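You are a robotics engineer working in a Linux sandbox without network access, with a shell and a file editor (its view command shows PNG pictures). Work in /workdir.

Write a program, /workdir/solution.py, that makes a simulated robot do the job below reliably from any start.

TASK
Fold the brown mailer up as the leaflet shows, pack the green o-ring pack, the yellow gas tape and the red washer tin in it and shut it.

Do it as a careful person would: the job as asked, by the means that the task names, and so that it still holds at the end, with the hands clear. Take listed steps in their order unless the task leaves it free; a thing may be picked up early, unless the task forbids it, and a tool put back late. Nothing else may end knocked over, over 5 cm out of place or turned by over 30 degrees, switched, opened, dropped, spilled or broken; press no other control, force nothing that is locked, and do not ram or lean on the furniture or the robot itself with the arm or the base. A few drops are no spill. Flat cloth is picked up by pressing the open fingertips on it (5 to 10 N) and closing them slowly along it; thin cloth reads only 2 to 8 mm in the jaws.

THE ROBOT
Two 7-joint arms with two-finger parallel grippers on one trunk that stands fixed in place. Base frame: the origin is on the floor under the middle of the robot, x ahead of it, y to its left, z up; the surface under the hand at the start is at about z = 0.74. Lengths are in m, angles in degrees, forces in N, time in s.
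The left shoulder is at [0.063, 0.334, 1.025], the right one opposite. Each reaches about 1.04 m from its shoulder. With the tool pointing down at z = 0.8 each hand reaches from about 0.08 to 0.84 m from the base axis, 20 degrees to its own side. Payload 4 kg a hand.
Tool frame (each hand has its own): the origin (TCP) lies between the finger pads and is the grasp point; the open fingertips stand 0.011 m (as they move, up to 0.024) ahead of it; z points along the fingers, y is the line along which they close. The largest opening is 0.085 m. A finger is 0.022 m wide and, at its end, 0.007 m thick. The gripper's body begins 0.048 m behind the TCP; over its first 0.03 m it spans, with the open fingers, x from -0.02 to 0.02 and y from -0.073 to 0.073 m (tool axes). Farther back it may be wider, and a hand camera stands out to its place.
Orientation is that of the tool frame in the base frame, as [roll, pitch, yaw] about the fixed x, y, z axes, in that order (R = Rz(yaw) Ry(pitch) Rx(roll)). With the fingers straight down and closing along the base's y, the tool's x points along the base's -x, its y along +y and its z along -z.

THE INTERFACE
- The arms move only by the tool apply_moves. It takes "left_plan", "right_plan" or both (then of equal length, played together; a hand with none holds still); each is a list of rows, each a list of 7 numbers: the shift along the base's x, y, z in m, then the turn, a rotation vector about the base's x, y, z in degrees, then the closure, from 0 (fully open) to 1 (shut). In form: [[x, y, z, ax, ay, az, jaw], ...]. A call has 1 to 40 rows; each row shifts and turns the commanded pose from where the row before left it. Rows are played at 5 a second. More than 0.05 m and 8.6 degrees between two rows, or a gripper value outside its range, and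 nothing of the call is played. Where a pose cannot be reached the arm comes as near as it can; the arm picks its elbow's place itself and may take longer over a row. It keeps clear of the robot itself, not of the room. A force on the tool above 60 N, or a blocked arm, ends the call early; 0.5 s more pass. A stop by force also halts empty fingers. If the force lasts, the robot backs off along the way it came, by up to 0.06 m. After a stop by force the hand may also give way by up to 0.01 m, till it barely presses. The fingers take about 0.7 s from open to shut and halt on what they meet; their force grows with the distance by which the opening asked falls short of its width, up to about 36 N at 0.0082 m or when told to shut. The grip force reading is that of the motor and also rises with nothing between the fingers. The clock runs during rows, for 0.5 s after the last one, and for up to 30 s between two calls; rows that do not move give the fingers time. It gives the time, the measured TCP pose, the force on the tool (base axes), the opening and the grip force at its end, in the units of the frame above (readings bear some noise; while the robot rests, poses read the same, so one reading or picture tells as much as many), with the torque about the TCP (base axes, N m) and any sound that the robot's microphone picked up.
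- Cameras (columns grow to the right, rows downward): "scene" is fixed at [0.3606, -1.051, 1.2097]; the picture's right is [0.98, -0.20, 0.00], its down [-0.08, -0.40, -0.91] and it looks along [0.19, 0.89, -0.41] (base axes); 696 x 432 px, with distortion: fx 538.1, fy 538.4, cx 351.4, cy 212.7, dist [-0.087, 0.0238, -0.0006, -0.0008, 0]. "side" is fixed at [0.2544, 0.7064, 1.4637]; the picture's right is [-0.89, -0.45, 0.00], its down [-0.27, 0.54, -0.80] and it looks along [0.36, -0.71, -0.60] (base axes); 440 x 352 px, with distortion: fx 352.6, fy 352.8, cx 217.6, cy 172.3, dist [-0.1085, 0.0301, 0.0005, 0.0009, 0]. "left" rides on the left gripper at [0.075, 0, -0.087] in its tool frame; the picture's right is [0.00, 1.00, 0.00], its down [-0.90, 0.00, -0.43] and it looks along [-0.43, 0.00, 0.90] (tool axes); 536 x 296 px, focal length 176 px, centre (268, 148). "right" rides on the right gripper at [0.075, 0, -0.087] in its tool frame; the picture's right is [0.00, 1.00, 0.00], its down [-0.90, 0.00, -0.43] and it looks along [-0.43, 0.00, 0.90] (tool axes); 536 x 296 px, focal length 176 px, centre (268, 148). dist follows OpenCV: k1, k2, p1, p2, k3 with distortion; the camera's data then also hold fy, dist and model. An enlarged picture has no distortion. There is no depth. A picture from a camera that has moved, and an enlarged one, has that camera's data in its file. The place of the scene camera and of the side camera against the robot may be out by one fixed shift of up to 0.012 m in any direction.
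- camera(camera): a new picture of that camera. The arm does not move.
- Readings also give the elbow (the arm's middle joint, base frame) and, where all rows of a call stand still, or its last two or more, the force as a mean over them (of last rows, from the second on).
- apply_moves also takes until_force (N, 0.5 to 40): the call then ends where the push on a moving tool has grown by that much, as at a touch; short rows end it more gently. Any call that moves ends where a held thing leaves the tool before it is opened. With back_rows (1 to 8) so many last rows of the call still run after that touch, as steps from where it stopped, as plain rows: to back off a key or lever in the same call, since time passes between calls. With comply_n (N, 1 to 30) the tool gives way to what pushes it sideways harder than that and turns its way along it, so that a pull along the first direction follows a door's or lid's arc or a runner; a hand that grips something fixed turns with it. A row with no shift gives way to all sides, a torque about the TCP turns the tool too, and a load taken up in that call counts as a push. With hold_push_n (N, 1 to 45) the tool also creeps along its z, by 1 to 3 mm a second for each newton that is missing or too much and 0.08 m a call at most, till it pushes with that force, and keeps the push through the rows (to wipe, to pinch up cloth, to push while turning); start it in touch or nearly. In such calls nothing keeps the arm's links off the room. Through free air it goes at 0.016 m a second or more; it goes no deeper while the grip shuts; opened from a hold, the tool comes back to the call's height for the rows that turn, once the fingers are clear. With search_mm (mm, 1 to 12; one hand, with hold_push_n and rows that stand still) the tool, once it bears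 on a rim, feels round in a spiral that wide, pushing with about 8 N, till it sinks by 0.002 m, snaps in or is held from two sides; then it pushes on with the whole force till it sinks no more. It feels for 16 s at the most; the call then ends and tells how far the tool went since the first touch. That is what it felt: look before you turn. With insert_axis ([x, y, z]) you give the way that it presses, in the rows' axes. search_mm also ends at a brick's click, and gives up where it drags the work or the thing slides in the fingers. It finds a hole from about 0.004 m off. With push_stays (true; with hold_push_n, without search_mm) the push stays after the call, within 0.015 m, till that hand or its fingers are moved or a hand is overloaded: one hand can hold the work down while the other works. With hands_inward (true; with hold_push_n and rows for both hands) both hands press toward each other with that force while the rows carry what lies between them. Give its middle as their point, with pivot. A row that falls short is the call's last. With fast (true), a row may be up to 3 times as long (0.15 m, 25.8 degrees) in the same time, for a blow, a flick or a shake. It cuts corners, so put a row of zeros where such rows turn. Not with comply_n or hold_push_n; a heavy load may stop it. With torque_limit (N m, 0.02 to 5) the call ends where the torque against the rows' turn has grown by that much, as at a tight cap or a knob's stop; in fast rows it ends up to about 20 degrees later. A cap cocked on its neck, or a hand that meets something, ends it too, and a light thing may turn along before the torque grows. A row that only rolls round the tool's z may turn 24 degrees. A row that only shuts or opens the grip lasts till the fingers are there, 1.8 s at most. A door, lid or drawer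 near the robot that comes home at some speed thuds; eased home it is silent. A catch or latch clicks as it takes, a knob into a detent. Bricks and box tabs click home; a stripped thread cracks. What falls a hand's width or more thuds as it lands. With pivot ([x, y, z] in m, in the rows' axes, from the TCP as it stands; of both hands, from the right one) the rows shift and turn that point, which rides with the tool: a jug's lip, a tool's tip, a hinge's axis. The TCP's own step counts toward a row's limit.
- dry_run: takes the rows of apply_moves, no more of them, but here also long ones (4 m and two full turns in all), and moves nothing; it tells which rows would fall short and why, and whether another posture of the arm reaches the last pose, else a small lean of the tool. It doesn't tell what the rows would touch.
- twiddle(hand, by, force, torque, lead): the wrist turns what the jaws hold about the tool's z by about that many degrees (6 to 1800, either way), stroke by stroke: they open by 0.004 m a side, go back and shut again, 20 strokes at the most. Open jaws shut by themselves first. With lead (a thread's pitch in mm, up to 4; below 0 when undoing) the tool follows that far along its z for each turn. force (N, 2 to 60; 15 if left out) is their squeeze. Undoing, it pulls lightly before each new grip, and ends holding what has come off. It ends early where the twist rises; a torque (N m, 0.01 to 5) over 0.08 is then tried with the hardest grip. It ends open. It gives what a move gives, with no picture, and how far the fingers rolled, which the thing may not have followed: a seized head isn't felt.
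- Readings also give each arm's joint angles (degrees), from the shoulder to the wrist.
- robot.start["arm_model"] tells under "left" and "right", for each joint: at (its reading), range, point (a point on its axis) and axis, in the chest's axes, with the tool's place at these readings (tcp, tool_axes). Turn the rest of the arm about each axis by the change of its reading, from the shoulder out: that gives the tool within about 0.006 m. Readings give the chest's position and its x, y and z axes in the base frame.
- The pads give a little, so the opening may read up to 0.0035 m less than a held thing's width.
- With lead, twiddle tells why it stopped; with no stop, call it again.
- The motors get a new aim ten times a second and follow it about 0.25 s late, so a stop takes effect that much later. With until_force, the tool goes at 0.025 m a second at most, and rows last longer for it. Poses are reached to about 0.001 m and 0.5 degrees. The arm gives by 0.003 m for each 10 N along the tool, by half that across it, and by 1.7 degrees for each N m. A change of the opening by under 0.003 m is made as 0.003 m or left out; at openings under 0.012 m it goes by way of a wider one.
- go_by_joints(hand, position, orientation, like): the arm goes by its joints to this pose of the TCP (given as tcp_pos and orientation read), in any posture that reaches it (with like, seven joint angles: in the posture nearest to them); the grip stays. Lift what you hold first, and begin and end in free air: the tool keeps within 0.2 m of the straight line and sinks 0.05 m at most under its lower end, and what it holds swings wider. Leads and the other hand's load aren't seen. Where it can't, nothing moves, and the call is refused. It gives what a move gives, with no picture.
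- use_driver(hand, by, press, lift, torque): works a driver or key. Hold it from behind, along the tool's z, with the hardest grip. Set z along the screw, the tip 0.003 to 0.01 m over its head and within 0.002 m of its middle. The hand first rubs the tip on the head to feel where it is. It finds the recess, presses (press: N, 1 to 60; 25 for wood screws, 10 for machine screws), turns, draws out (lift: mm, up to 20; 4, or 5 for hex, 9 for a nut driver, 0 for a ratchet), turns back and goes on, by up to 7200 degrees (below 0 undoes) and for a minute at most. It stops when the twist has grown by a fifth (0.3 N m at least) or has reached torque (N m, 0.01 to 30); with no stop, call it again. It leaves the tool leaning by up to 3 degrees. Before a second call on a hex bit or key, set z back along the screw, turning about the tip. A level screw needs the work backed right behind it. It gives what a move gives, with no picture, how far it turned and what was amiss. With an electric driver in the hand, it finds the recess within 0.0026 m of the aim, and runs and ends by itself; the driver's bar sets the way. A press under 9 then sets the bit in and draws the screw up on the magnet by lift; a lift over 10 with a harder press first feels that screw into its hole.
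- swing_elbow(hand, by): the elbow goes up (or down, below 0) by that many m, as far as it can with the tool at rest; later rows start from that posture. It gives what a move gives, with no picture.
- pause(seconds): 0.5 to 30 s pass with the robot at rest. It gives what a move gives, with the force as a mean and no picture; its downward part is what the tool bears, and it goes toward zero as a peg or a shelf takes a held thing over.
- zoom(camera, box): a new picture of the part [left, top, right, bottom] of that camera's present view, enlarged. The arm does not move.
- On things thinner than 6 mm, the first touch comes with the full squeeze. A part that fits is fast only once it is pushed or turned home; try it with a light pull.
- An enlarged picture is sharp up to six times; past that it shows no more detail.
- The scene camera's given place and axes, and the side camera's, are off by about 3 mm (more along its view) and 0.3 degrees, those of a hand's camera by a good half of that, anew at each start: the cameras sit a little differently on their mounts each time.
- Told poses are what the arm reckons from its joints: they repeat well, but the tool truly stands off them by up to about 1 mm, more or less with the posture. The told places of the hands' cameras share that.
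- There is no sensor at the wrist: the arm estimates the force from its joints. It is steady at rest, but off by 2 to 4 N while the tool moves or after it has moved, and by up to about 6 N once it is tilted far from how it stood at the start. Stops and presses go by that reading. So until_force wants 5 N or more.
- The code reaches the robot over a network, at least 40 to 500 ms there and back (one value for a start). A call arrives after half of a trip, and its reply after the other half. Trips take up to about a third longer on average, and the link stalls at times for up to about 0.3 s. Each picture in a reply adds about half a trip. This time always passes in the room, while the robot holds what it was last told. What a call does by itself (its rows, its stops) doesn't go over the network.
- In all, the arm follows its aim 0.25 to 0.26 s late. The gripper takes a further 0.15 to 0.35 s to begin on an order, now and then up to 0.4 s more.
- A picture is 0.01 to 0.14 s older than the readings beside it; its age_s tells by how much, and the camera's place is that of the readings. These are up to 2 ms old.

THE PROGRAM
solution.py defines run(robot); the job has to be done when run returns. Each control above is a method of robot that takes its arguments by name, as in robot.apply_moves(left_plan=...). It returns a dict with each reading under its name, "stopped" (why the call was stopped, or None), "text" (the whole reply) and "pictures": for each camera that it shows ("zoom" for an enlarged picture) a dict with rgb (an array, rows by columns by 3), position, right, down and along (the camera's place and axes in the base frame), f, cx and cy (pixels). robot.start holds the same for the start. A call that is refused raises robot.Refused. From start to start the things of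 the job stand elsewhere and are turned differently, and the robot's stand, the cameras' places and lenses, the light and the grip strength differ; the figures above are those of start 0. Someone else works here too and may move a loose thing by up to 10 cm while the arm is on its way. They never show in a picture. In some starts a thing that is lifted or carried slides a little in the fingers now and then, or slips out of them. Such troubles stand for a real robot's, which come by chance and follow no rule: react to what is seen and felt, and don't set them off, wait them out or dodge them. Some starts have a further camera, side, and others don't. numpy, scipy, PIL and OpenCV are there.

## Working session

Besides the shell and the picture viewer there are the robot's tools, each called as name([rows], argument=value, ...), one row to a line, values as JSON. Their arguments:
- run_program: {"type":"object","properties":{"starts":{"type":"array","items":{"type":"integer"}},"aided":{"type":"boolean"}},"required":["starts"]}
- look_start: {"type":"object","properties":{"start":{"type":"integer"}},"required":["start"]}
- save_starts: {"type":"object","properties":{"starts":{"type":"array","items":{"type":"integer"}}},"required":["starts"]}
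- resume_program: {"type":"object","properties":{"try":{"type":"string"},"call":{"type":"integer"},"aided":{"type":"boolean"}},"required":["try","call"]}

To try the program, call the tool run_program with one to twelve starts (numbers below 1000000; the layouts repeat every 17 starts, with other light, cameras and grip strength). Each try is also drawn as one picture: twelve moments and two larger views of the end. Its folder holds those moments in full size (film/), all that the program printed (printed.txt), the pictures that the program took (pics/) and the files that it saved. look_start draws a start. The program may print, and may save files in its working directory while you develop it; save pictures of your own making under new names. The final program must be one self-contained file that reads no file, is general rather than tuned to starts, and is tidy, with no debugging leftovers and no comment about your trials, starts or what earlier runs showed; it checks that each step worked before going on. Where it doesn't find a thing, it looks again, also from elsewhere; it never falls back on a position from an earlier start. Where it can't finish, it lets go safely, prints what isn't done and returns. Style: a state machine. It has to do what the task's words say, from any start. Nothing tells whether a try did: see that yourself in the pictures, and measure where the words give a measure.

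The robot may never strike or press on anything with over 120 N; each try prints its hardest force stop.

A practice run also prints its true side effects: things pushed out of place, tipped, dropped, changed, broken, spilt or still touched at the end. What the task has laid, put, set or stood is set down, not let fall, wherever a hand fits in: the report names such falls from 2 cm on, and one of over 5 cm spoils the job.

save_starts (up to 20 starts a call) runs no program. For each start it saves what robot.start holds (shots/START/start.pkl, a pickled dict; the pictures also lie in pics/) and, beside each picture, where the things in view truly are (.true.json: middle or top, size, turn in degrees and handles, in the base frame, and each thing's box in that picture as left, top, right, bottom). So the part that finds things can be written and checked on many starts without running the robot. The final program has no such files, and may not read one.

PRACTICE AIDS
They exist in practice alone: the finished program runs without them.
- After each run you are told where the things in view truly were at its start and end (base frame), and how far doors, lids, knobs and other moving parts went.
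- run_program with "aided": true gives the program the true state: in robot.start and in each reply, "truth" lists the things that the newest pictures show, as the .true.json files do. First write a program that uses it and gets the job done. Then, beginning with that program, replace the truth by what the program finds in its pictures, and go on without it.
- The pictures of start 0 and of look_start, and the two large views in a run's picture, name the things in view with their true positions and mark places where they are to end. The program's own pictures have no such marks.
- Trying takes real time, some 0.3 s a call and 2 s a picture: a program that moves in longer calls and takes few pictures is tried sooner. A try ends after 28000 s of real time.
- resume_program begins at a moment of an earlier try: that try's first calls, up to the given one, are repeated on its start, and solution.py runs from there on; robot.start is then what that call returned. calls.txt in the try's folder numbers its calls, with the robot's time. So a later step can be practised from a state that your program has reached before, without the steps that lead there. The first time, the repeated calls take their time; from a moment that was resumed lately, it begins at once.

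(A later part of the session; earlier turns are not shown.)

```bash
cd /workdir && ls && wc -l src/*.py && cat src/e_job.py
```

```text
__pycache__
dev
pics
runs
shots
solution.py
src
start0
   90 src/a_head.py
  120 src/b_model.py
  336 src/c_vision.py
  249 src/d_rig.py
 1032 src/e_job.py
 1827 total

# ---------------------------------------------------------------------------------- the job

HOME = Place(530, 0, -90)
BENCH = Place(538, 0, -89)
PARK = {s: Pose(vec(440, -300 * s, 1020), attitude(0, 0, 180), 0.0) for s in SIDES}
LOOKOUT = {s: Pose(vec(395, -260 * s, 1145), attitude(180, 15, 180), 0.0) for s in SIDES}
LOOKOUT_SHIFTS = ((0, 0, 0), (90, 0, 0), (0, 130, -40), (60, -90, -60))
CELLS = np.dstack([*np.meshgrid(*TABLE_GRID, indexing="ij"),
                   np.full([len(axis) for axis in TABLE_GRID], TABLE)])


def lookout(side, shift):
    return LOOKOUT[side]._replace(pos=LOOKOUT[side].pos + vec(1, -side, 1) * shift)


def room_around(mask):
    """For each cell of TABLE_GRID the distance to the nearest one in mask."""
    return 4.0 * cv2.distanceTransform((~mask).astype(np.uint8), cv2.DIST_L2, 5)


def cell_of(place):
    return tuple(np.abs(axis - value).argmin() for axis, value in zip(TABLE_GRID, (place.x, place.y)))


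def is_near(place, goal):
    return np.all(np.abs(place.offset_to(goal)) < (7, 10, 2.5))


def radius_of(name):
    return np.linalg.norm(rim(name), axis=1).max()


def work_zone():
    """Where the hands come down low while they fold the mailer at HOME."""
    u, v, _ = np.abs(HOME.from_base(CELLS)).transpose(2, 0, 1)
    return ((u < 380) & (v < 75)) | ((u < 290) & (v < 150)) | (footprint(HOME, TABLE_GRID) > 0)


def way_home(place, clutter):
    """Where to drag the blank next on its way HOME past the clutter, and all that this way sweeps."""
    ways = []
    spin = wrap(HOME.yaw - place.yaw)
    for dx, dy in ((0, 0), (0, -40), (-30, -80), (0, 40)):
        for by in (spin, spin - 360 * np.sign(spin)):
            pivot = Place(HOME.x + dx, HOME.y + dy, place.yaw)
            stops = [pivot.moved(0, 0, angle) for angle in steps(0, by, 60)] + [HOME]
            if np.linalg.norm(pivot.origin - place.origin) > 30 and (abs(by) > 45 or dx or dy):
                stops.insert(0, pivot)
            swept = 0
            for last, stop in zip([place] + stops, stops):
                for share in np.linspace(0, 1, 16):
                    swept |= footprint(last.moved(*(share * last.offset_to(stop))), TABLE_GRID)
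            near = np.sum(clutter & (room_around(swept > 0) < 25))
            stop = next((stop for stop in stops if not is_near(place, stop)), HOME)
            ways.append((near + abs(by) / 10 + np.hypot(dx, dy) / 10, stop, swept > 0))
    return min(ways, key=lambda way: way[0])[1:]


def ear_axes(wall, ear):
    """For the right back ear: the directions out along it, up its wall and off its inner face."""
    (cw, sw), (ce, se) = cos_sin(wall), cos_sin(ear)
    inward = vec(0, -sw, cw)
    return X * ce + inward * se, vec(0, cw, sw), inward * ce - X * se


def flap_sweep(angle, radius, shut):
    """Where the pad of a finger, or the middle of both if shut, is when it bends a flap by angle:
    beyond the crease, and off the panel."""
    c, s = cos_sin(angle)
    return radius * c + HALF * s, radius * s - HALF * c + np.interp(angle, (75, 105), (-7, 7 * shut))


EAR_ROOT = vec(95, 59, HALF)
LID_HINGE = vec(0, 60.5, 70.4)
LID_GRIP = 8
FLAPS = ["left wing", "right wing", "tuck"]
WING_GRIP, WING_HEIGHT = attitude(0, 80, 180), 76
BERTHS = {PACK: (0, -23), TAPE: (20, 29), TIN: (-22, 29)}


class Job:
    """The state machine. Each state does one step, checks it and returns the next state."""

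    def __init__(self, robot):
        self.rig = Rig(robot)
        self.mailer = None
        self.unsure = {}
        self.goods = {}
        self.bare = self.clutter = None
        self.tries = Counter()
        self.fixed = []
        self.packed = []
        self.slides = 0
        self.load = None
        self.floor_hand = None
        self.interrupted = None

    def attempt(self, what, most):
        """Counts a try at something, and tells which one it is."""
        self.tries[what] += 1
        if self.tries[what] > most:
            raise GiveUp(f"could not {what}")
        return self.tries[what]

    def step(self, state):
        try:
            return state()
        except Setback as setback:
            print(f"Setback in {state.__name__}: {setback}")
            if state != self.recover:
                self.interrupted = state
            return self.recover

    def recover(self):
        """Frees the hands and looks again, before the interrupted state is taken up anew."""
        self.attempt("get over the setbacks", 16)
        self.let_go()
        if self.interrupted in (self.survey, self.make_room, self.calibrate):
            return self.survey
        self.look()
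        self.square_up(1 if self.packed else 0.6)
        return {self.push_tape_aside: self.stow, self.slide_pack_back: self.stow,
                self.shut_lid: self.gather_flaps}.get(self.interrupted, self.interrupted)

    def let_go(self):
        """Puts a load back, backs both hands out of whatever they were doing and parks them."""
        rig = self.rig
        for side in SIDES:
            rig.settle(side)
        if self.load:
            (name, side, grip), self.load = self.load, None
            if rig.gap(side) > rig.aim[side].gap + 1.5:
                high = raised(rig.aim[side], max(TABLE + 115 - rig.aim[side].pos[2], 0))
                self.carry(name, side, [high, raised(grip, 110)], step=20)
                self.set_down(name, side, grip)
        for side in sorted(SIDES, key=lambda s: s == self.floor_hand):
            pos, rot, gap = rig.aim[side]
            if pos[2] < PARK[side].pos[2] - 10:
                if side != self.floor_hand and gap + 1.5 < rig.gap(side):
                    gap = min(rig.gap(side) + 14, OPEN)
                    rig.grip(side, gap)
                back = pos - 70 * rot[:, 2] + 5 * Z
                back[2] = min(back[2], PARK[side].pos[2])
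                rig.move(side, [rig.arms[side].drawn_in(Pose(point, rot, gap))
                                for point in (back, vec(*back[:2], PARK[side].pos[2]))], step=15)
        self.floor_hand = None
        self.park(*SIDES)

    def undone(self):
        """The parts of the job that are still open."""
        parts = [] if all(f"{hand} inner" in self.fixed for hand in HAND.values()) else ["folding the mailer"]
        return parts + [f"packing the {name}" for name in GOODS if name not in self.packed] + ["shutting it"]

    # ---- moves and looks that all states share

    def tip(self, side, point, rot, gap=0.0, finger=0, end=BACK):
        return tip_pose(self.mailer.place, side, point, rot, gap, finger, end)

    def reorient(self, side, pose, flipped=False):
        """At the parking place, takes up the posture from which a straight move leads to pose."""
        rig, arm = self.rig, self.rig.arms[side]
        if np.linalg.norm(rig.aim[side].pos - PARK[side].pos) > 3:
            rig.move(side, [rig.aim[side]._replace(pos=PARK[side].pos)], rest=0)
        ready = pose._replace(pos=PARK[side].pos)
        joints = arm.solve(ready, arm.posture(pose, flipped)[0])[0]
        if np.abs(joints - rig.read(side, "joint angles")).max() > 25:
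            rig.jump(side, ready, joints)
        rig.hover({side: ready})

    def park(self, *sides):
        for side in sides:
            aim = self.rig.aim[side]
            if (np.linalg.norm(aim.pos - PARK[side].pos) > 1 or aim.gap > 0
                    or np.linalg.norm(turn_between(aim.rot, PARK[side].rot)) > 1):
                self.reorient(side, PARK[side])

    def close_views(self, sides=SIDES):
        rots, shifts = self.mailer.frames()
        outline = np.vstack([panel.outline @ rot.T + shift
                             for panel, rot, shift in zip(PANELS.values(), rots, shifts)])
        views = [self.rig.view(side, outline) for side in sides]
        for view in views:
            view.find_edges(self.mailer.place.origin)
        return views

    def expect(self, name, bend, low, high):
        """Notes how a crease should come out of a step, and how it might."""
        self.mailer.bends[name], self.unsure[name] = bend, (low, high)

    def look(self, sides=SIDES):
        """Parks these hands and measures the mailer anew with their cameras."""
        self.park(*sides)
        mailer, quality = track(self.mailer, self.close_views(sides), self.unsure, self.fixed)
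        if quality < 0.5:
            self.rig.hover({s: LOOKOUT[s] for s in sides})
            mailer, quality = track(self.mailer, self.close_views(sides), self.unsure, self.fixed)
        if quality < 0.45:
            raise Setback("the mailer is not to be seen")
        self.mailer = mailer
        self.note(f"look {quality:.2f}")
        self.unsure = {}

    def hold_floor(self, side, spot, camera, gap, force):
        """Presses that hand's fingertips on the floor panel and leaves them there."""
        def over(height):
            return self.tip(side, (*spot, CARD + height), attitude(0, 0, camera), gap)

        self.reorient(side, over(100))
        self.rig.move(side, [over(170), over(100)])
        self.look([-side])
        self.rig.move(side, [over(100), over(5)])
        self.floor_hand = side
        self.rig.move(side, [self.rig.aim[side]], rest=6, hold_push_n=force, push_stays=True)
        self.note("hold", side)

    def let_go_of_floor(self, side):
        self.rig.settle(side)
        self.rig.move(side, [raised(self.rig.aim[side], 170)])
        self.floor_hand = None

    def square_up(self, slack=1.5):
        """Slides the mailer back to BENCH, if it has strayed too far from there."""
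        for _ in range(3):
            if np.all(np.abs(self.mailer.place.offset_to(BENCH)) < slack * vec(14, 20, 3.5)):
                return
            if "right inner" in self.fixed and self.opening() > 70:
                self.tow(BENCH)
            elif max(self.mailer.bends[f"{hand} outer"] for hand in HAND.values()) < 7:
                self.park(*SIDES)
                self.drag(BENCH, 150)
            else:
                return
            self.look()

    def drag(self, goal, spread):
        """Presses both hands' fingertips on the flat card, at u = +-spread, and slides it to goal."""
        rig, start = self.rig, self.mailer.place
        way = start.offset_to(goal)
        hands = Place(start.x, start.y, -90 - way[2] / 2) if abs(wrap(start.yaw + 90)) > 15 else start

        def press(side, share, height=0.0):
            return tip_pose(hands.moved(*(share * way)), side, (spread, 0, CARD + height),
                            attitude(0, 0, 255))

        rig.move_both({s: [press(s, 0, 130), press(s, 0, 4)] for s in SIDES})
        rig.move_both({s: [rig.aim[s]] for s in SIDES}, rest=8, hold_push_n=8)
        depth = {s: rig.aim[s].pos[2] - press(s, 0).pos[2] for s in SIDES}
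        give = 5 / (np.hypot(*way[:2]) + spread * np.radians(abs(way[2])))
        rig.move_both({s: [press(s, share, depth[s]) for share in steps(0, 1 + give, 0.1)]
                       for s in SIDES}, step=12, swing=5, rest=2, hold_push_n=8)
        rig.move_both({s: [press(s, 1, depth[s]), press(s, 1, 130)] for s in SIDES})
        self.mailer = self.mailer.changed(way)
        self.note("drag")

    def astride_wall(self, place, back, gap):
        """The right hand's pose astride the finished right wall, or drawn back from there."""
        rot = attitude(270, 20, 270)
        return tip_pose(place, RIGHT, vec(94.5, -25, 42) - back * rot[:, 2], rot, gap)

    def hold_wall(self):
        rig, place = self.rig, self.mailer.place
        self.reorient(RIGHT, self.astride_wall(place, 100, 44))
        rig.move(RIGHT, [self.astride_wall(place, back, 44) for back in (170, 50)], rest=0)
        rig.move(RIGHT, [self.astride_wall(place, 0, 44)], step=10, until_force=12)
        rig.grip(RIGHT, 0, rest=5)
        if not 7 < rig.gap(RIGHT) < 13:
            raise Setback("the side wall is not between the fingers")

    def let_go_of_wall(self):
        self.rig.grip(RIGHT, 30)
        self.rig.move(RIGHT, [self.astride_wall(self.mailer.place, 170, 30)])

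    def tow(self, goal):
        """Slides the mailer to goal by its finished right wall; what lies in it may shift."""
        start, way = self.mailer.place, self.mailer.place.offset_to(goal)
        self.hold_wall()
        self.rig.move(RIGHT, [self.astride_wall(start.moved(*(share * way)), 0, 0.0)
                              for share in steps(0, 1, 0.25)], step=12, swing=4, rest=2)
        self.mailer, self.slides = self.mailer.changed(way), 0
        self.note("towed")
        self.let_go_of_wall()

    # ---- finding things and making room

    def survey(self):
        """Finds the blank and the goods, from further places if need be."""
        self.goods = {}
        for shift in LOOKOUT_SHIFTS:
            self.rig.hover({s: lookout(s, shift) for s in SIDES})
            views = [self.rig.view(side) for side in SIDES]
            self.mailer = find_blank(views)
            self.bare, self.clutter = table_map(views)
            for name in GOODS:
                match, place = max((find_good(name, view) for view in views), key=lambda f: f[0])
                if match > 0.65:
                    self.goods[name] = place
            self.note(f"distinct {distinctness(self.mailer, views):.0f}")
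            if distinctness(self.mailer, views) > 50 and len(self.goods) == len(GOODS):
                return self.make_room
        raise Setback("the blank or one of the goods is not to be seen")

    def make_room(self):
        """Moves one of the goods out of the way of the blank and the hands, or else the blank."""
        clutter = self.clutter & (CELLS[..., 0] > 460)
        for place in self.goods.values():
            clutter &= np.linalg.norm(CELLS - place.origin, axis=2) > 60
        stop, swept = way_home(self.mailer.place, clutter)
        room = room_around(swept | work_zone())
        for name, place in self.goods.items():
            if room[cell_of(place)] < radius_of(name) + 5:
                self.attempt(f"move the {name} aside", 5)
                self.put_aside(name, room)
                self.park(*SIDES)
                return self.survey
        if is_near(self.mailer.place, HOME):
            return self.calibrate
        self.attempt("square the blank to the robot", 16)
        self.drag(stop, 115)
        return self.survey

    def calibrate(self):
        """Looks at the flat blank from opposite sides to learn how the cameras are mounted."""
        self.park(*SIDES)
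        views = self.close_views()
        for side in SIDES:
            across = tip_pose(HOME, side, (170, 100, 300), attitude(0, 0, 90))
            self.reorient(side, across)
            self.rig.move(side, [across], rest=2)
            views += self.close_views([side])
        self.mailer = refine(search_place(self.mailer, views, 10, 2), views)
< truncated lines 348-732 >
...g.grip(side, 0, rest=5)
                self.note("shut", side)
                rig.grip(side, 15, rest=6)
        rig.grip(side, 28)
        rig.move(side, [astride(30, 28)], step=10, rest=0)
        rig.move(side, [astride(150, 28)])

    # ---- packing

    def find_goods(self, name):
        """Looks for one of the goods on the table and in the mailer, from further places if need be."""
        self.park(*SIDES)
        for shift in LOOKOUT_SHIFTS:
            self.rig.hover({s: lookout(s, shift) for s in SIDES})
            views = [self.rig.view(side) for side in SIDES]
            for other in GOODS:
                match, place = max((find_good(other, view) for view in views), key=lambda f: f[0])
                if match > 0.65:
                    self.goods[other] = place
                    name = None if other == name else name
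            if name is None:
                return
        raise Setback(f"the {name} is not to be seen")

    def is_inside(self, place):
        return np.all(np.abs(self.mailer.place.from_base(place.origin)) < (90, 58, 1))

    def spot_of(self, name):
        return self.mailer.place.from_base(self.goods[name].origin)[:2]

    def berth(self, name, side, grip):
        """The pose in which grip sets one of the goods down at its place in the mailer:
        square to the mailer, as far as that arm's wrist can roll."""
        place = self.mailer.place
        heading = np.degrees(np.arctan2(grip.rot[1, 0], grip.rot[0, 0]))
        spot = place.to_base((*BERTHS[name], grip.pos[2] - TABLE + CARD))
        spin = turn(Z, 180 + side * max(side * wrap(place.yaw + 90), 0) - heading)
        return Pose(spot + spin @ (grip.pos - self.goods[name].origin) * (1, 1, 0), spin @ grip.rot, grip.gap)

    def pack(self):
        """Carries the next of the goods, low over the table, to the mailer and sets it down in it."""
        rig, todo = self.rig, [name for name in GOODS if name not in self.packed]
        if not todo:
            return self.crease_right_wing
        name = todo[0]
        self.attempt(f"pack the {name}", 5)
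        self.square_up(1)
        self.find_goods(name)
        if self.is_inside(self.goods[name]):
            self.packed.append(name)
            return self.stow
        side = RIGHT if self.spot_of(name)[0] > 0 else LEFT

        def onward(grip):
            berth = self.berth(name, side, grip)
            u, v, _ = self.mailer.place.from_base(berth.pos)
            beside = [berth._replace(pos=berth.pos + self.mailer.place.axes @ (side * out - u, -30 - v, height))
                      for out, height in ((280, 28), (190, 28), (175, 100), (side * u, 100))]
            return [raised(grip, 30), *beside, raised(berth, 90), berth]

        grip = self.pick(name, side, [0 if name == PACK else 20], [GOODS[name].length], onward)
        if grip is None:
            self.put_aside(name, room_around(work_zone()))
            return self.pack
        way = onward(grip)
        self.carry(name, side, way[:1], step=10)
        self.carry(name, side, way[1:3], step=25, swing=5)
        self.carry(name, side, way[3:6], step=25, rest=2)
        match, place = find_good(name, rig.view(side), CARD + 90)
        self.note(f"in hand {match:.2f} {place and self.mailer.place.from_base(place.origin)}", side)
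        if match > 0.6 and np.linalg.norm(self.mailer.place.from_base(place.origin)[:2] - BERTHS[name]) > 11:
            raise Setback(f"the {name} has shifted in the fingers")
        self.set_down(name, side, way[6])
        rig.move(side, [raised(rig.aim[side], 110)])
        return self.stow

    def stow(self):
        """Looks into the mailer to see what lies where in it."""
        self.look()
        peer = self.tip(RIGHT, (0, -8, 150), attitude(0, 0, 270))
        self.reorient(RIGHT, peer)
        self.rig.move(RIGHT, [raised(peer, 60), peer], rest=2)
        view = self.rig.view(RIGHT)
        for name in GOODS:
            match, place = find_good(name, view, CARD)
            if match > 0.5 and self.is_inside(place):
                self.goods[name] = place
                self.note(f"in box {name[:3]} {match:.2f} {self.spot_of(name)}")
                if name not in self.packed:
                    self.packed.append(name)
        if TAPE in self.packed and TIN not in self.packed and 0 < self.spot_of(TAPE)[0] < 36:
            return self.push_tape_aside
        if len(self.packed) == len(GOODS) and self.slides < (3 if self.spot_of(PACK)[1] < -22 else 1):
            return self.slide_pack_back
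        return self.pack

    def push_tape_aside(self):
        """Pushes the tape to the right, for the fingers that bring the tin."""
        rig, (u, v) = self.rig, self.spot_of(TAPE)

        def beside(u, w):
            return self.tip(RIGHT, (u, v, w), attitude(270, 20, 270))

        self.attempt("push the tape aside", 3)
        rig.move(RIGHT, [beside(u - 42, 110)])
        rig.move(RIGHT, [beside(u - 42, 9)], step=10, until_force=10)
        rig.move(RIGHT, [beside(9, 9), beside(0, 9), beside(0, 110)], step=10)
        return self.stow

    def slide_pack_back(self):
        """Slides the pack up to the round goods, to leave room for the tuck behind the front wall."""
        rig, (u, v), length = self.rig, self.spot_of(PACK), GOODS[PACK].length

        def around(v, height, gap):
            pose = self.tip(RIGHT, (u, v, CARD + 5 + height), attitude(0, 0, 270), length)
            return pose._replace(gap=gap)

        self.slides += 1
        rig.move(RIGHT, [around(v, 110, OPEN), around(v, 24, OPEN)])
        rig.move(RIGHT, [around(v, 0, OPEN)], step=6, until_force=12)
        if rig.pose(RIGHT).pos[2] < around(v, 3, OPEN).pos[2]:
            rig.grip(RIGHT, length - 5, rest=5)
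            rig.move(RIGHT, [around(-15, 0, length - 5)], step=3, rest=2)
            self.note("pushed", RIGHT)
            rig.grip(RIGHT, length + 9)
        rig.move(RIGHT, [raised(rig.aim[RIGHT], 110)])
        return self.stow

    # ---- the lid

    def on_lid(self, side, opening, point, rot, gap, pad=0):
        """A pose in the frame of the lid that stands open by opening. point is (u, how far off the
        inner face, how far from the hinge) for the inner (pad 1) or outer (-1) finger or between."""
        swing = turn(X, 90 - opening)
        return self.tip(side, LID_HINGE + swing @ (vec(1, -1, 1) * point), swing @ rot, gap,
                        -pad * np.sign(rot[1, 1]))

    def opening(self):
        return 180 - self.mailer.bends["back wall"] - self.mailer.bends["lid"]

    def hold_lid(self, side):
        """Pinches the lid from above, past the tuck that is still flat, and holds it upright."""
        rig, opening, rot = self.rig, self.opening(), attitude(0, 0, 0)
        above = self.on_lid(side, opening, (LID_GRIP, 0, 208), attitude(0, 22, 0), 60)
        self.park(-side)
        self.reorient(side, above)
        rig.move(side, [above, self.on_lid(side, opening, (LID_GRIP, 0, 108), rot, 60)])
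        rig.grip(side, 0, rest=5)
        if not 1.5 < rig.gap(side) < 8:
            raise Setback("the lid is not between the fingers")
        rig.move(side, [self.on_lid(side, 90, (LID_GRIP, 0, 108), rot, 0.0)], step=5)
        self.note("held", side)

    def let_go_of_lid(self, side):
        self.rig.grip(side, 30)
        self.rig.move(side, [self.on_lid(side, 90, (LID_GRIP, 0, height), attitude(0, lean, 0), 30)
                             for height, lean in ((150, 12), (200, 26))], rest=0)

    def sweep_wing(self, side, opening, last, shut):
        """Comes in from the side behind a wing and sweeps it round to the angle last; returns that
        way. Of an open hand one finger does it, and past square the other backs the lid."""
        def at(u, off, up, gap):
            return self.on_lid(side, opening, (u, off, WING_HEIGHT + up), WING_GRIP, 0.0 if shut else gap, 1)

        way = [at(230, -35, 40, OPEN), at(170, -35, 0, OPEN)]
        for angle in steps(-45, last, 10):
            beyond, off = flap_sweep(angle, np.interp(angle, (90, 150), (40, 36)), shut)
            way.append(at(87 + beyond, off, 0, np.interp(angle, (70, 110), (OPEN, off + 4))))
        self.expect(f"{HAND[side]} wing", 85, -10, 112)
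        if np.linalg.norm(self.rig.aim[side].pos - way[0].pos) > 80:
            self.reorient(side, way[0])
        self.rig.move(side, way, rest=2)
        self.note("swept", side)
        return way

    def crease_wing(self, side, opening):
        self.rig.move(side, self.sweep_wing(side, opening, 130, shut=True)[::-1])

    def clamp_wing(self, side, opening):
        """Sweeps a creased wing right round and clamps it flat on the lid."""
        rig = self.rig
        self.sweep_wing(side, opening, 150, shut=False)
        rig.move(side, [self.on_lid(side, opening, (55, HALF, WING_HEIGHT), WING_GRIP, gap)
                        for gap in (20, 10, 0)], rest=4)
        self.note("clamped", side)
        if not 5 < rig.gap(side) < 12:
            raise Setback(f"the {HAND[side]} wing is not clamped to the lid")

    def release_wing(self, side, opening):
        """Lets a clamped wing rise against the opening finger, and draws the hand out."""
        angles = (160, 150, 135, 120, 105, 90)
        path = [((87 + 21 * c, 21 * s + HALF, WING_HEIGHT), 21 * s + 4.5) for c, s in zip(*cos_sin(angles))]
        path += [((110, 22, WING_HEIGHT), 27), ((190, 22, WING_HEIGHT + 20), 27)]
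        self.rig.move(side, [self.on_lid(side, opening, point, WING_GRIP, gap, 1) for point, gap in path], step=10)
        self.note("released", side)

    def crease_tuck(self):
        """With the shut right hand, folds the tuck of the upright lid far down and lets it rise."""
        def at(off, height, lean):
            return self.on_lid(RIGHT, 90, (-5, off, height), attitude(0, lean, 0), 0.0)

        way = [at(-25, 200, 26)]
        for angle in range(-20, 151, 10):
            beyond, off = flap_sweep(angle, 42, shut=True)
            way.append(at(off, 114 + beyond, np.interp(angle, (-20, 40), (22, 0))))
        self.expect("tuck", 85, -10, 120)
        self.reorient(RIGHT, way[0])
        self.rig.move(RIGHT, [raised(way[0], 20)] + way, rest=2)
        self.note("tuck flat", RIGHT)
        self.rig.move(RIGHT, way[:8:-1] + [at(30, 200, 15)])

    def crease_right_wing(self):
        """Bends the right wing part of the way, as long as a hand can hold the lid from above."""
        what, bends = "crease the right wing", self.mailer.bends
        if bends["right wing"] > (40 if self.tries[what] < 2 else 20) or bends["tuck"] > 25:
            return self.gather_flaps
        self.attempt(what, 3)
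        self.square_up(1)
        self.hold_lid(LEFT)
        self.crease_wing(RIGHT, 90)
        self.let_go_of_lid(LEFT)
        self.look()
        return self.crease_right_wing

    def gather_flaps(self):
        """Creases the other flaps of the lid, and ends with each hand clamping a wing flat on it."""
        self.attempt("fold the flaps of the lid in", 6)
        self.square_up(1.2)
        if self.mailer.bends["tuck"] < 25:
            if not self.slides:
                return self.stow
            self.hold_lid(RIGHT)
            self.crease_wing(LEFT, 90)
            self.clamp_wing(LEFT, 90)
            self.let_go_of_lid(RIGHT)
        elif self.opening() < 75:
            raise GiveUp("the lid hangs too low to take its wings again")
        else:
            opening = self.opening()
            self.hold_wall()
            self.clamp_wing(LEFT, opening)
            self.rig.move(LEFT, [self.on_lid(LEFT, angle, (55, HALF, WING_HEIGHT), WING_GRIP, 0.0)
                                 for angle in np.linspace(opening, 90, 6)])
            self.let_go_of_wall()
        while True:
            self.expect("lid", 1, -10, 10)
            self.expect("left wing", 172, 170, 174)
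            try:
                self.look([RIGHT])
            finally:
                self.expect("left wing", 100, -10, 112)
            if self.mailer.bends["tuck"] > 70:
                break
            self.attempt("crease the tuck", 4)
            self.crease_tuck()
        self.clamp_wing(RIGHT, 90)
        return self.shut_lid

    def shut_lid(self):
        """Lowers the lid, with the tuck held in till it is behind the front wall, and presses it home."""
        rig = self.rig

        def clamp(side, opening):
            return raised(self.on_lid(side, opening, (55, HALF, WING_HEIGHT), WING_GRIP, 0.0), -4)

        def astride(opening, gap, along=55):
            return self.on_lid(RIGHT, opening, (15, -HALF, along), turn(X, -52) @ attitude(0, 0, 180), gap, -1)

        def flat(opening, off=-HALF):
            return self.on_lid(RIGHT, opening, (15, off, 55), turn(X, opening - 90) @ attitude(0, 0, 180), OPEN, -1)

        self.attempt("shut the lid", 3)
        self.expect("lid", 25, -10, 94)
        for name in FLAPS:
            self.expect(name, 90, 60, 112)
        rig.move_both({s: [clamp(s, opening) for opening in steps(90, 38, 4)] for s in SIDES}, step=20, swing=5)
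        self.note("lowered", *SIDES)
        self.release_wing(RIGHT, 38)
        above = raised(astride(38, OPEN, 76), 80)
        rig.move(RIGHT, [above._replace(pos=above.pos + self.mailer.place.axes @ (140, 0, 20))])
        rig.move(RIGHT, [above, astride(38, OPEN, 76), astride(38, 70, 76), astride(38, OPEN)])
        rig.move(RIGHT, [astride(38, gap) for gap in (75, 65, 58, 52)], rest=3)
        self.note("tucked", RIGHT)
        rig.move_both({RIGHT: [astride(opening, 52) for opening in steps(38, 28, 2)],
                       LEFT: [clamp(LEFT, opening) for opening in steps(38, 28, 2)]}, rest=2)
        self.note("inside", *SIDES)
        self.release_wing(LEFT, 28)
        rig.move(RIGHT, [astride(25, 52), astride(22, 52)] + [astride(22, gap) for gap in (60, 72, OPEN)], rest=2)
        self.note("eased", RIGHT)
        rig.move(RIGHT, [flat(opening) for opening in (18, 14, 10, 5)], step=8, rest=2)
        rig.move(RIGHT, [flat(0, 16)], step=2, until_force=15)
        self.note(f"pressed {rig.pose(RIGHT).pos[2] - flat(0).pos[2]:.1f}", RIGHT)
        proud = rig.pose(RIGHT).pos[2] - flat(0).pos[2]
        rig.move(RIGHT, [flat(0, -110)], step=20)
        self.mailer.bends.update({"left wing": 101.0, "right wing": 101.0, "tuck": 90.0})
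        self.fixed += FLAPS
        self.unsure = {}
        self.expect("lid", 90, 30, 94)
        self.look()
        if proud > 1 or self.opening() > 8:
            raise GiveUp("the lid does not stay shut")
        return None


def run(robot):
    job = Job(robot)
    state = job.survey
    try:
        while state:
            state = job.step(state)
        print("The mailer is folded, packed and shut.")
    except Exception as reason:
        print(f"Stopped: {reason}. Not done: {', '.join(job.undone())}.")
        try:
            job.let_go()
        except Setback as setback:
            print(f"The hands could not be parked: {setback}")
```

```bash
cd /workdir && sed -n 300,560p src/e_job.py
```

```text
                return self.make_room
        raise Setback("the blank or one of the goods is not to be seen")

    def make_room(self):
        """Moves one of the goods out of the way of the blank and the hands, or else the blank."""
        clutter = self.clutter & (CELLS[..., 0] > 460)
        for place in self.goods.values():
            clutter &= np.linalg.norm(CELLS - place.origin, axis=2) > 60
        stop, swept = way_home(self.mailer.place, clutter)
        room = room_around(swept | work_zone())
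        for name, place in self.goods.items():
            if room[cell_of(place)] < radius_of(name) + 5:
                self.attempt(f"move the {name} aside", 5)
                self.put_aside(name, room)
                self.park(*SIDES)
                return self.survey
        if is_near(self.mailer.place, HOME):
            return self.calibrate
        self.attempt("square the blank to the robot", 16)
        self.drag(stop, 115)
        return self.survey

    def calibrate(self):
        """Looks at the flat blank from opposite sides to learn how the cameras are mounted."""
        self.park(*SIDES)
        views = self.close_views()
        for side in SIDES:
            across = tip_pose(HOME, side, (170, 100, 300), attitude(0, 0, 90))
            self.reorient(side, across)
            self.rig.move(side, [across], rest=2)
            views += self.close_views([side])
        self.mailer = refine(search_place(self.mailer, views, 10, 2), views)
        if support(self.mailer, views).mean() < 0.45:
            return self.survey
        self.mailer = refine(self.mailer, views, mounts=list(self.rig.mounts.values()))
        return self.lift_ears

    # ---- handling the goods

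    def reachable(self, side, poses):
        """Whether the arm reaches the first pose, and from that posture comes close to the others."""
        arm = self.rig.arms[side]
        joints, miss = arm.posture(poses[0])
        if miss > 1.5:
            return False
        for last, pose in zip(poses, poses[1:]):
            spin = turn_between(last.rot, pose.rot)
            for share in (0.25, 0.5, 0.75, 1):
                between = Pose(last.pos + share * (pose.pos - last.pos), turn(spin, share) @ last.rot, 0)
                joints, miss, _ = arm.solve(between, joints, 20, elbow_up=0.1)
                if miss > 10:
                    return False
        return True

    def choose_grip(self, name, side, leans, widths, onward):
        """The handiest grip on one of the goods from which onward(grip) can be reached."""
        place, good = self.goods[name], GOODS[name]
        others = [(other.origin, radius_of(n)) for n, other in self.goods.items() if n != name]
        edges = self.mailer.locate(MARKS.panel, MARKS.point)
        walls = edges[edges[:, 2] > TABLE + 30, None, :2]
        options = []
        for width in widths:
            if name == PACK:
                headings = place.yaw + 90 * (width == good.length) + vec(0, 180)
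            else:
                headings = np.arange(0, 360, 20)
            for heading in headings:
                frame = Place(place.x, place.y, heading)
                fingers = frame.to_base([(0, s * (width / 2 + 13), 0) for s in (1, -1)])
                hand = frame.to_base([(0, 73, 0), (0, 40, 0), (0, -40, 0), (0, -73, 0), (60, 0, 0), (100, 0, 0)])
                room = min([np.linalg.norm(walls - hand[:, :2], axis=2).min(initial=32) - 20]
                           + [np.linalg.norm(fingers - p, axis=1).min() - r - 12 for p, r in others])
                for lean in leans:
                    grip = tip_pose(frame, RIGHT, (0, 0, 3.5 + abs(lean) / 8), attitude(0, lean, 0), width)
                    cost = abs(wrap(heading - 180)) / 30 + 20 * leans.index(lean) - 3 * room
                    options.append((cost, len(options), grip))
        for _, _, grip in sorted(options):
            if self.reachable(side, [raised(grip, 70), grip, *onward(grip)]):
                return grip
        return None

    def pick(self, name, side, leans, widths, onward):
        """Looks at one of the goods from close above, grips it and returns that grip."""
        rig = self.rig
        for _ in range(4):
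            grip, believed = self.choose_grip(name, side, leans, widths, onward), self.goods[name]
            if grip is None:
                return None
            wide = min(grip.gap + 18, OPEN)
            self.reorient(side, raised(grip, 70)._replace(gap=OPEN))
            rig.move(side, [rig.arms[side].drawn_in(raised(grip, 160)._replace(gap=OPEN))], rest=0)
            for height in (70, 32):
                rig.move(side, [raised(grip, height)._replace(gap=OPEN)], rest=2)
                match, place = find_good(name, rig.view(side))
                self.note(f"{name} {match:.2f}")
                if match < 0.6:
                    raise Setback(f"the {name} is not where it was")
                self.goods[name] = place
                off = believed.offset_to(place)
                off[2] = wrap(2 * off[2]) / 2
                if np.hypot(*off[:2]) > 20 or abs(off[2]) > 15:
                    rig.move(side, [rig.arms[side].drawn_in(raised(rig.aim[side], 100))])
                    break
                grip = Pose(grip.pos + vec(*off[:2], 0), turn(Z, off[2]) @ grip.rot, grip.gap)
                believed = place
            else:
                rig.move(side, [raised(grip, 24)._replace(gap=wide)], rest=2)
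                rig.move(side, [grip._replace(gap=wide)], step=6, until_force=12)
                if rig.pose(side).pos[2] > grip.pos[2] + 3:
                    raise Setback(f"a finger came down on the {name}")
                rig.grip(side, grip.gap - 5, rest=5)
                self.load = name, side, grip
                self.note("gripped", side)
                return grip
        raise Setback(f"the {name} does not stay in its place")

    def carry(self, name, side, poses, **options):
        """Moves the hand that holds one of the goods, and checks that it still does."""
        gap = self.rig.aim[side].gap
        self.rig.move(side, [pose._replace(gap=gap) for pose in poses], carrying=True, **options)
        self.note("carried", side)
        if self.rig.gap(side) < gap + 1.5:
            raise Setback(f"the {name} is not in the hand")

    def set_down(self, name, side, pose):
        """Lowers one of the goods till it rests on something, at pose, and releases it."""
        rig = self.rig
        self.carry(name, side, [raised(pose, 24)], step=15, until_force=12)
        if rig.pose(side).pos[2] < pose.pos[2] + 28:
            self.carry(name, side, [raised(pose, -2)], step=4, until_force=6)
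        if rig.pose(side).pos[2] > pose.pos[2] + 20:
            raise Setback(f"something is in the way of the {name}")
        rig.grip(side, min(pose.gap + 7, OPEN))
        self.load = None
        self.note("set down", side)

    def put_aside(self, name, room):
        """Moves one of the goods, just above the table, to the nearest place with enough room."""
        place, size = self.goods[name], radius_of(name)
        side = RIGHT if place.y < 0 else LEFT
        reach = np.linalg.norm((CELLS - self.rig.arms[side].points[1])[..., :2], axis=2)
        lack = (np.maximum(size + 25 - room, 0) + 3 * np.maximum(size + 20 - room_around(~self.bare), 0)
                + np.maximum(np.abs(reach - 520) - 130, 0) + np.maximum(side * CELLS[..., 1] + 150, 0))
        for other, there in self.goods.items():
            if other != name:
                lack += 2 * np.maximum(size + radius_of(other) + 35
                                       - np.linalg.norm(CELLS - there.origin, axis=2), 0)
        cost = 10 * lack + np.linalg.norm(CELLS - place.origin, axis=2)
        spot = CELLS[np.unravel_index(cost.argmin(), cost.shape)]

        def onward(grip):
            return [raised(grip, 22), raised(grip._replace(pos=grip.pos + spot - self.goods[name].origin), 22)]

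        grip = self.pick(name, side, (0, 18, -18), {GOODS[name].width, GOODS[name].length}, onward)
        if grip is None:
            raise GiveUp(f"the {name} is out of reach")
        way = onward(grip)
        self.carry(name, side, way[:1], step=10)
        self.carry(name, side, way[1:], step=25)
        self.set_down(name, side, raised(way[1], -22))
        self.rig.move(side, [raised(self.rig.aim[side], 120)])
        self.goods[name] = Place(*spot[:2], self.goods[name].yaw)

    # ---- folding the tray

    def pad_lift(self, side, end, hinge, edge, v, top, camera):
        """Bends a panel that lies flat up by top: the pad of the outer, open finger presses on
        its cut edge, towards the crease at u = hinge, and takes it along by friction."""
        rig = self.rig
        outer = np.sign(attitude(0, 0, camera)[0, 1])

        def pad(u, w, lean=5):
            return self.tip(side, (u, v, w), attitude(0, lean, camera), OPEN, outer, end)

        def swung(angle, radius):
            c, s = np.multiply(cos_sin(angle), np.interp(angle, (20, 58), (1, 0.9)))
            return pad(hinge + radius * c, table + radius * s, np.interp(angle, (8, 45), (5, 28)))

        self.reorient(side, pad(edge + 6, 80))
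        rig.move(side, [pad(edge + 6, 80), pad(edge + 6, 6)])
        rig.move(side, [pad(edge + 6, -4)], step=2, rest=0, until_force=5)
        table = rig.pose(side).pos[2] - pad(0, 0).pos[2] - 0.2
        rig.move(side, [pad(edge + 6, table), pad(edge - 5, table)], step=3)
        self.note(f"preload {table:.1f}", side)
        radius = edge - hinge - 5
        along = side * self.mailer.place.axes[:, 0]
        self.mailer = self.mailer.changed((rig.lag(side) @ along - 5) * along)
        rig.move(side, [swung(angle, radius) for angle in (0, 2, 4, 6, 8, 10, *steps(10, top, 4))])
        self.note("lifted", side)
        rig.move(side, [swung(top, 1.1 * radius + 17), swung(top - 25, 1.1 * radius + 40)], step=15)
        rig.move(side, [raised(rig.aim[side], 40)], rest=0)

    def lift_ears(self):
        """Bends the right ears up a little: they are the handles of the front and back walls."""
        bends = self.mailer.bends
        ends = [end for end in (BACK, FRONT)
                if bends[f"{END[end]} wall"] < 20 and bends[f"right {END[end]} ear"] < 22]
        if not ends:
            return self.raise_walls
        self.attempt("lift the ears off the table", 4)
        self.square_up()
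        self.hold_floor(LEFT, (20, 0), 90, OPEN, 25)
        for end in ends:
            self.expect(f"right {END[end]} ear", 36, 0, 70)
            self.pad_lift(RIGHT, end, 95, 150, 88, 77, 90 * end)
        self.let_go_of_floor(LEFT)
        self.look()
        return self.lift_ears

    def raise_walls(self):
        """Pinches a wall's ear and bends the wall far over, so that it springs back to upright."""
        rig, bends = self.rig, self.mailer.bends
        ends = [end for end in (BACK, FRONT) if bends[f"{END[end]} wall"] < 70]
        if not ends:
            return self.fold_ears
        end, name = ends[0], END[ends[0]]
        wall, ear = bends[f"{name} wall"], bends[f"right {name} ear"]
        if wall < 20 and ear < 22:
            return self.lift_ears
        self.attempt(f"raise the {name} wall", 4)
        self.square_up(0.6 if end == FRONT else 1.5)

        def pinch(angle, gap=0.0, out=0.0):
            tilt = ear if angle == wall else np.interp(angle, (0, 60, 90, 125, 140, 150, 160, 170),
                                                       (min(ear, 40), 18, 5, -8, -18, -36, -55, -70))
            along, up, _ = ear_axes(angle, tilt)
            rot = np.c_[up, np.cross(-along, up), -along]
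            rot = turn(rot[:, 1], -22) @ rot
            point = EAR_ROOT + (28 + out) * along + 34 * up
            return self.tip(RIGHT, point, rot, gap, end=end)

        outside = raised(pinch(wall, 26, 100), 80)
        self.reorient(RIGHT, outside, flipped=True)
        rig.move(RIGHT, [outside, pinch(wall, 26, 45)], rest=0)
        rig.move(RIGHT, [pinch(wall, 26)], step=20)
        rig.grip(RIGHT, 0, rest=5)
        self.note("pinched", RIGHT)
        if not 1.5 < rig.gap(RIGHT) < 4.5:
            self.expect(f"right {name} ear", ear, -50, 70)
            raise Setback(f"the right {name} ear is not between the fingers")
        self.expect(f"{name} wall", 90, 0, 120)
        for side in SIDES:
            self.expect(f"{HAND[side]} {name} ear", -10, -50, 50)
        if end == FRONT:
            self.expect("back wall", 84, 60, 104)
        reached = wall
        for goal in (140, 150, 155, 160, 165):
            rig.move(RIGHT, [pinch(angle) for angle in steps(reached, goal, 5)], rest=2)
            reached = goal
            if rig.read(RIGHT, "ft_force")[2] > 20:
                break
        self.note(f"over {reached}", RIGHT)
        rig.move(RIGHT, [pinch(angle) for angle in steps(reached, 92, 5)], rest=2)
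        rig.grip(RIGHT, 22)
        rig.move(RIGHT, [pinch(92, 22, 60), raised(pinch(92, 22, 130), 120)])
        self.look()
        return self.raise_walls

    def fold_ears(self):
        """Sweeps the ears of one side far inwards, so that they spring back to square."""
        rig = self.rig
```

```bash
cd /workdir && sed -n 560,740p src/e_job.py
```

```text
        rig = self.rig
        least = {side: 74 if self.tries[f"fold the {HAND[side]} ears in"] < 2 else 55 for side in SIDES}
        todo = [(side, end) for side in SIDES for end in (FRONT, BACK)
                if self.mailer.bends[f"{HAND[side]} {END[end]} ear"] < least[side]]
        if not todo:
            return self.straighten_walls
        side, reach_in = todo[0][0], attitude(0, 50, 270)
        self.attempt(f"fold the {HAND[side]} ears in", 4)
        self.square_up()
        self.hold_floor(-side, (17, -1), 270, OPEN, 25)
        self.reorient(side, self.tip(side, (235, -115, 130), reach_in))
        rig.move(side, [self.tip(side, (235, -60, 130), reach_in)], rest=0)
        for end in [end for s, end in todo if s == side]:
            name = f"{HAND[side]} {END[end]} ear"
            wall, first = self.mailer.bends[f"{END[end]} wall"], -35

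            def behind(angle, off=0):
                along, up, inward = ear_axes(wall, angle)
                off += HALF + np.abs(cos_sin(angle)) @ (11, 4.5)
                point = (EAR_ROOT + 38 * along + 13 * up - off * inward) * (1, end, 1)
                swerve = np.interp(angle, (90, 150), (0, -12)) if end == BACK else 0
                return self.tip(side, point, attitude(swerve, 50, 270))

            self.expect(name, 87, -40, 110)
            self.expect(f"{END[end]} wall", wall - 4, 60, 104)
            rig.move(side, [self.tip(side, (200, 115 * end, 50), reach_in),
                            self.tip(side, (175, 115 * end, 20), reach_in), behind(first, 6)])
            self.note("behind", side)
            rig.move(side, [behind(angle) for angle in steps(first, 170, 10)], step=10)
            self.note("swept", side)
            rig.move(side, [behind(angle) for angle in steps(170, 80, 10)]
                     + [self.tip(side, (135, 20 * end, 25), reach_in),
                        self.tip(side, (190, 20 * end, 35), reach_in)], step=20)
        rig.move(side, [self.tip(side, (250, 0, 150), reach_in)])
        self.let_go_of_floor(-side)
        self.look()
        return self.fold_ears

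    def straighten_walls(self):
        """Pushes the front and the back wall upright again, for the sides to fit between them."""
        rig, what = self.rig, "stand the front and back walls upright"
        least = np.interp(self.tries[what], (0, 1, 2), (87.5, 83, 78))
        ends = [end for end in (FRONT, BACK) if self.mailer.bends[f"{END[end]} wall"] < least]
        if not ends:
            return self.roll_sides
        top = 92 + 3 * self.attempt(what, 4)
        self.square_up(1)
        self.hold_floor(LEFT, (20, -12), 270, OPEN, 20)
        for end in ends:
            rot = attitude(10, 70, 90) if end == BACK else attitude(-20, 45, 270)
            name = f"{END[end]} wall"
            first = min(self.mailer.bends[name] - 5, 70)

            def outside(angle, off=0, u=78):
                c, s = cos_sin(angle)
                return self.tip(RIGHT, (u, end * (59 + 52 * c + (10.4 + off) * s),
                                        HALF + 52 * s - (10 + off) * c), rot)

            away = [self.tip(RIGHT, (230, 120 * end, 150), rot), self.tip(RIGHT, (170, 120 * end, 70), rot)]
            self.expect(name, 90, 60, 104)
            self.reorient(RIGHT, away[0])
            rig.move(RIGHT, away + [outside(first, 8, 110), outside(first, 8), outside(first)])
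            rig.move(RIGHT, [outside(85), outside(top)], step=4, rest=3)
            self.note("nudged", RIGHT)
            rig.move(RIGHT, [outside(85), outside(75)], step=5)
            rig.move(RIGHT, away[::-1])
        self.let_go_of_floor(LEFT)
        self.look()
        return self.straighten_walls

    def roll_sides(self):
        """Raises a side, rolls its inner wall over the ears and presses its tabs into the slots."""
        for hand in HAND.values():
            if self.mailer.bends[f"{hand} outer"] < 78:
                self.fixed = [name for name in self.fixed if not name.startswith(hand)]
        todo = [side for side in SIDES if f"{HAND[side]} inner" not in self.fixed]
        if not todo:
            self.mailer.bends.update({"front wall": 90.0, "back wall": 90.0})
            self.fixed += ["front wall", "back wall"]
            return self.pack
        side = todo[0]
        outer, top, inner = (f"{HAND[side]} {part}" for part in ("outer", "top", "inner"))
        self.attempt(f"lock the {HAND[side]} side wall", 4)
        self.square_up()
        self.hold_floor(-side, (60, -13), 0, 0.0, 30)
        while self.mailer.bends[outer] < 7:
            self.attempt(f"lift the {HAND[side]} side off the table", 7)
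            self.expect(outer, 15, 0, 40)
            self.expect(inner, 3, 0, 30)
            self.pad_lift(side, BACK, 98, 240, -8, 58, 270)
            felt = self.mailer.place
            self.look([side])
            self.mailer.place = felt
        rolled = self.mailer.bends[inner] > 45
        self.expect(outer, 51, 0, 96)
        self.mailer.bends.update({top: 33, inner: 77})
        clicks = self.rig.clicks
        try:
            self.roll_over(side, rolled)
            self.press_tabs(side, clicks + 2)
        finally:
            if self.rig.clicks > clicks:
                parts = [outer, top, inner] + [f"{HAND[side]} {end} ear" for end in END.values()]
                self.mailer.bends.update(dict.fromkeys(parts, 90.0))
                self.fixed += parts
        self.let_go_of_floor(-side)
        self.look()
        return self.roll_sides

    def roll_over(self, side, rolled):
        """Brings a lifted side upright and its inner wall down, till the fingers are astride."""
        rig, finger = self.rig, np.sign(attitude(0, 0, 270)[0, 1])

        def under(u, w, lean, gap=OPEN):
            return self.tip(side, (u, -8, w), attitude(0, lean, 270), gap, finger)

        def over(u, w, gap):
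            return self.tip(side, (u, -8, w), attitude(0, 0, 270), gap, -finger)

        self.reorient(side, under(255, 75, 35))
        if rolled:
            rig.move(side, [under(255, 75, 35), under(200, 35, 62), under(165, 35, 62)])
            rig.move(side, [under(120, 48, 60), under(101, 50, 55), under(101, 50, 20, 60),
                            under(101, 48, 0, 47)], step=8, swing=5, rest=2)
        else:
            angles = np.arange(16, 105, 8)
            rig.move(side, [under(255, 75, 35), under(255, 11, 64)], rest=0)
            rig.move(side, [under(204, 12, 64)] + [under(98 + 95 * c, HALF + 95 * s, min(60 + angle / 2.5, 70))
                                                   for angle, c, s in zip(angles, *cos_sin(angles))], step=15)
            self.note("raised", side)
            rig.move(side, [under(75, 94, 70, gap) for gap in steps(OPEN, 0, 12)], rest=2)
            rig.move(side, [under(66, 93, 50, 0), under(60, 90, 25, 0), under(58, 84, 0, 0)], step=10)
            self.note("over", side)
            rig.move(side, [over(58, 84, gap) for gap in steps(0, 70, 10)], rest=2)
            rig.move(side, [over(54, 68, 64), over(54, 58, 52), over(56, 48, 47)], step=5, rest=2)
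        self.note("level", side)
        rig.move(side, [over(60, 40, 42), under(102, 28, 0, 38)], step=5)
        self.note("down", side)

    def press_tabs(self, side, clicks):
        """Leans the hand so that its palm bears on the rolled wall, and squeezes that till it clicks."""
        rig = self.rig

        def astride(w, gap, u=94.2):
            return self.tip(side, (u, 10, w), attitude(270, 26, 270), gap)

        rig.move(side, [astride(18, gap, 102 - gap / 2) for gap in (38, 32, 26, 20)] + [astride(18, 15)],
                 step=10, swing=5, rest=3)
        self.note("low", side)
        for w in (4, 1, -1, -3, -5, -7):
            home = rig.clicks >= clicks
            rig.move(side, [astride(w, 15)], step=4, rest=2)
            self.note(f"palm {w}", side)
            if home:
                break
            if rig.clicks < clicks and rig.read(side, "ft_force")[2] < 33:
                rig.grip(side, 0, rest=5)
                self.note("shut", side)
                rig.grip(side, 15, rest=6)
        rig.grip(side, 28)
        rig.move(side, [astride(30, 28)], step=10, rest=0)
        rig.move(side, [astride(150, 28)])

    # ---- packing

    def find_goods(self, name):
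        """Looks for one of the goods on the table and in the mailer, from further places if need be."""
        self.park(*SIDES)
        for shift in LOOKOUT_SHIFTS:
            self.rig.hover({s: lookout(s, shift) for s in SIDES})
            views = [self.rig.view(side) for side in SIDES]
            for other in GOODS:
                match, place = max((find_good(other, view) for view in views), key=lambda f: f[0])
                if match > 0.65:
                    self.goods[other] = place
                    name = None if other == name else name
            if name is None:
                return
        raise Setback(f"the {name} is not to be seen")

    def is_inside(self, place):
```

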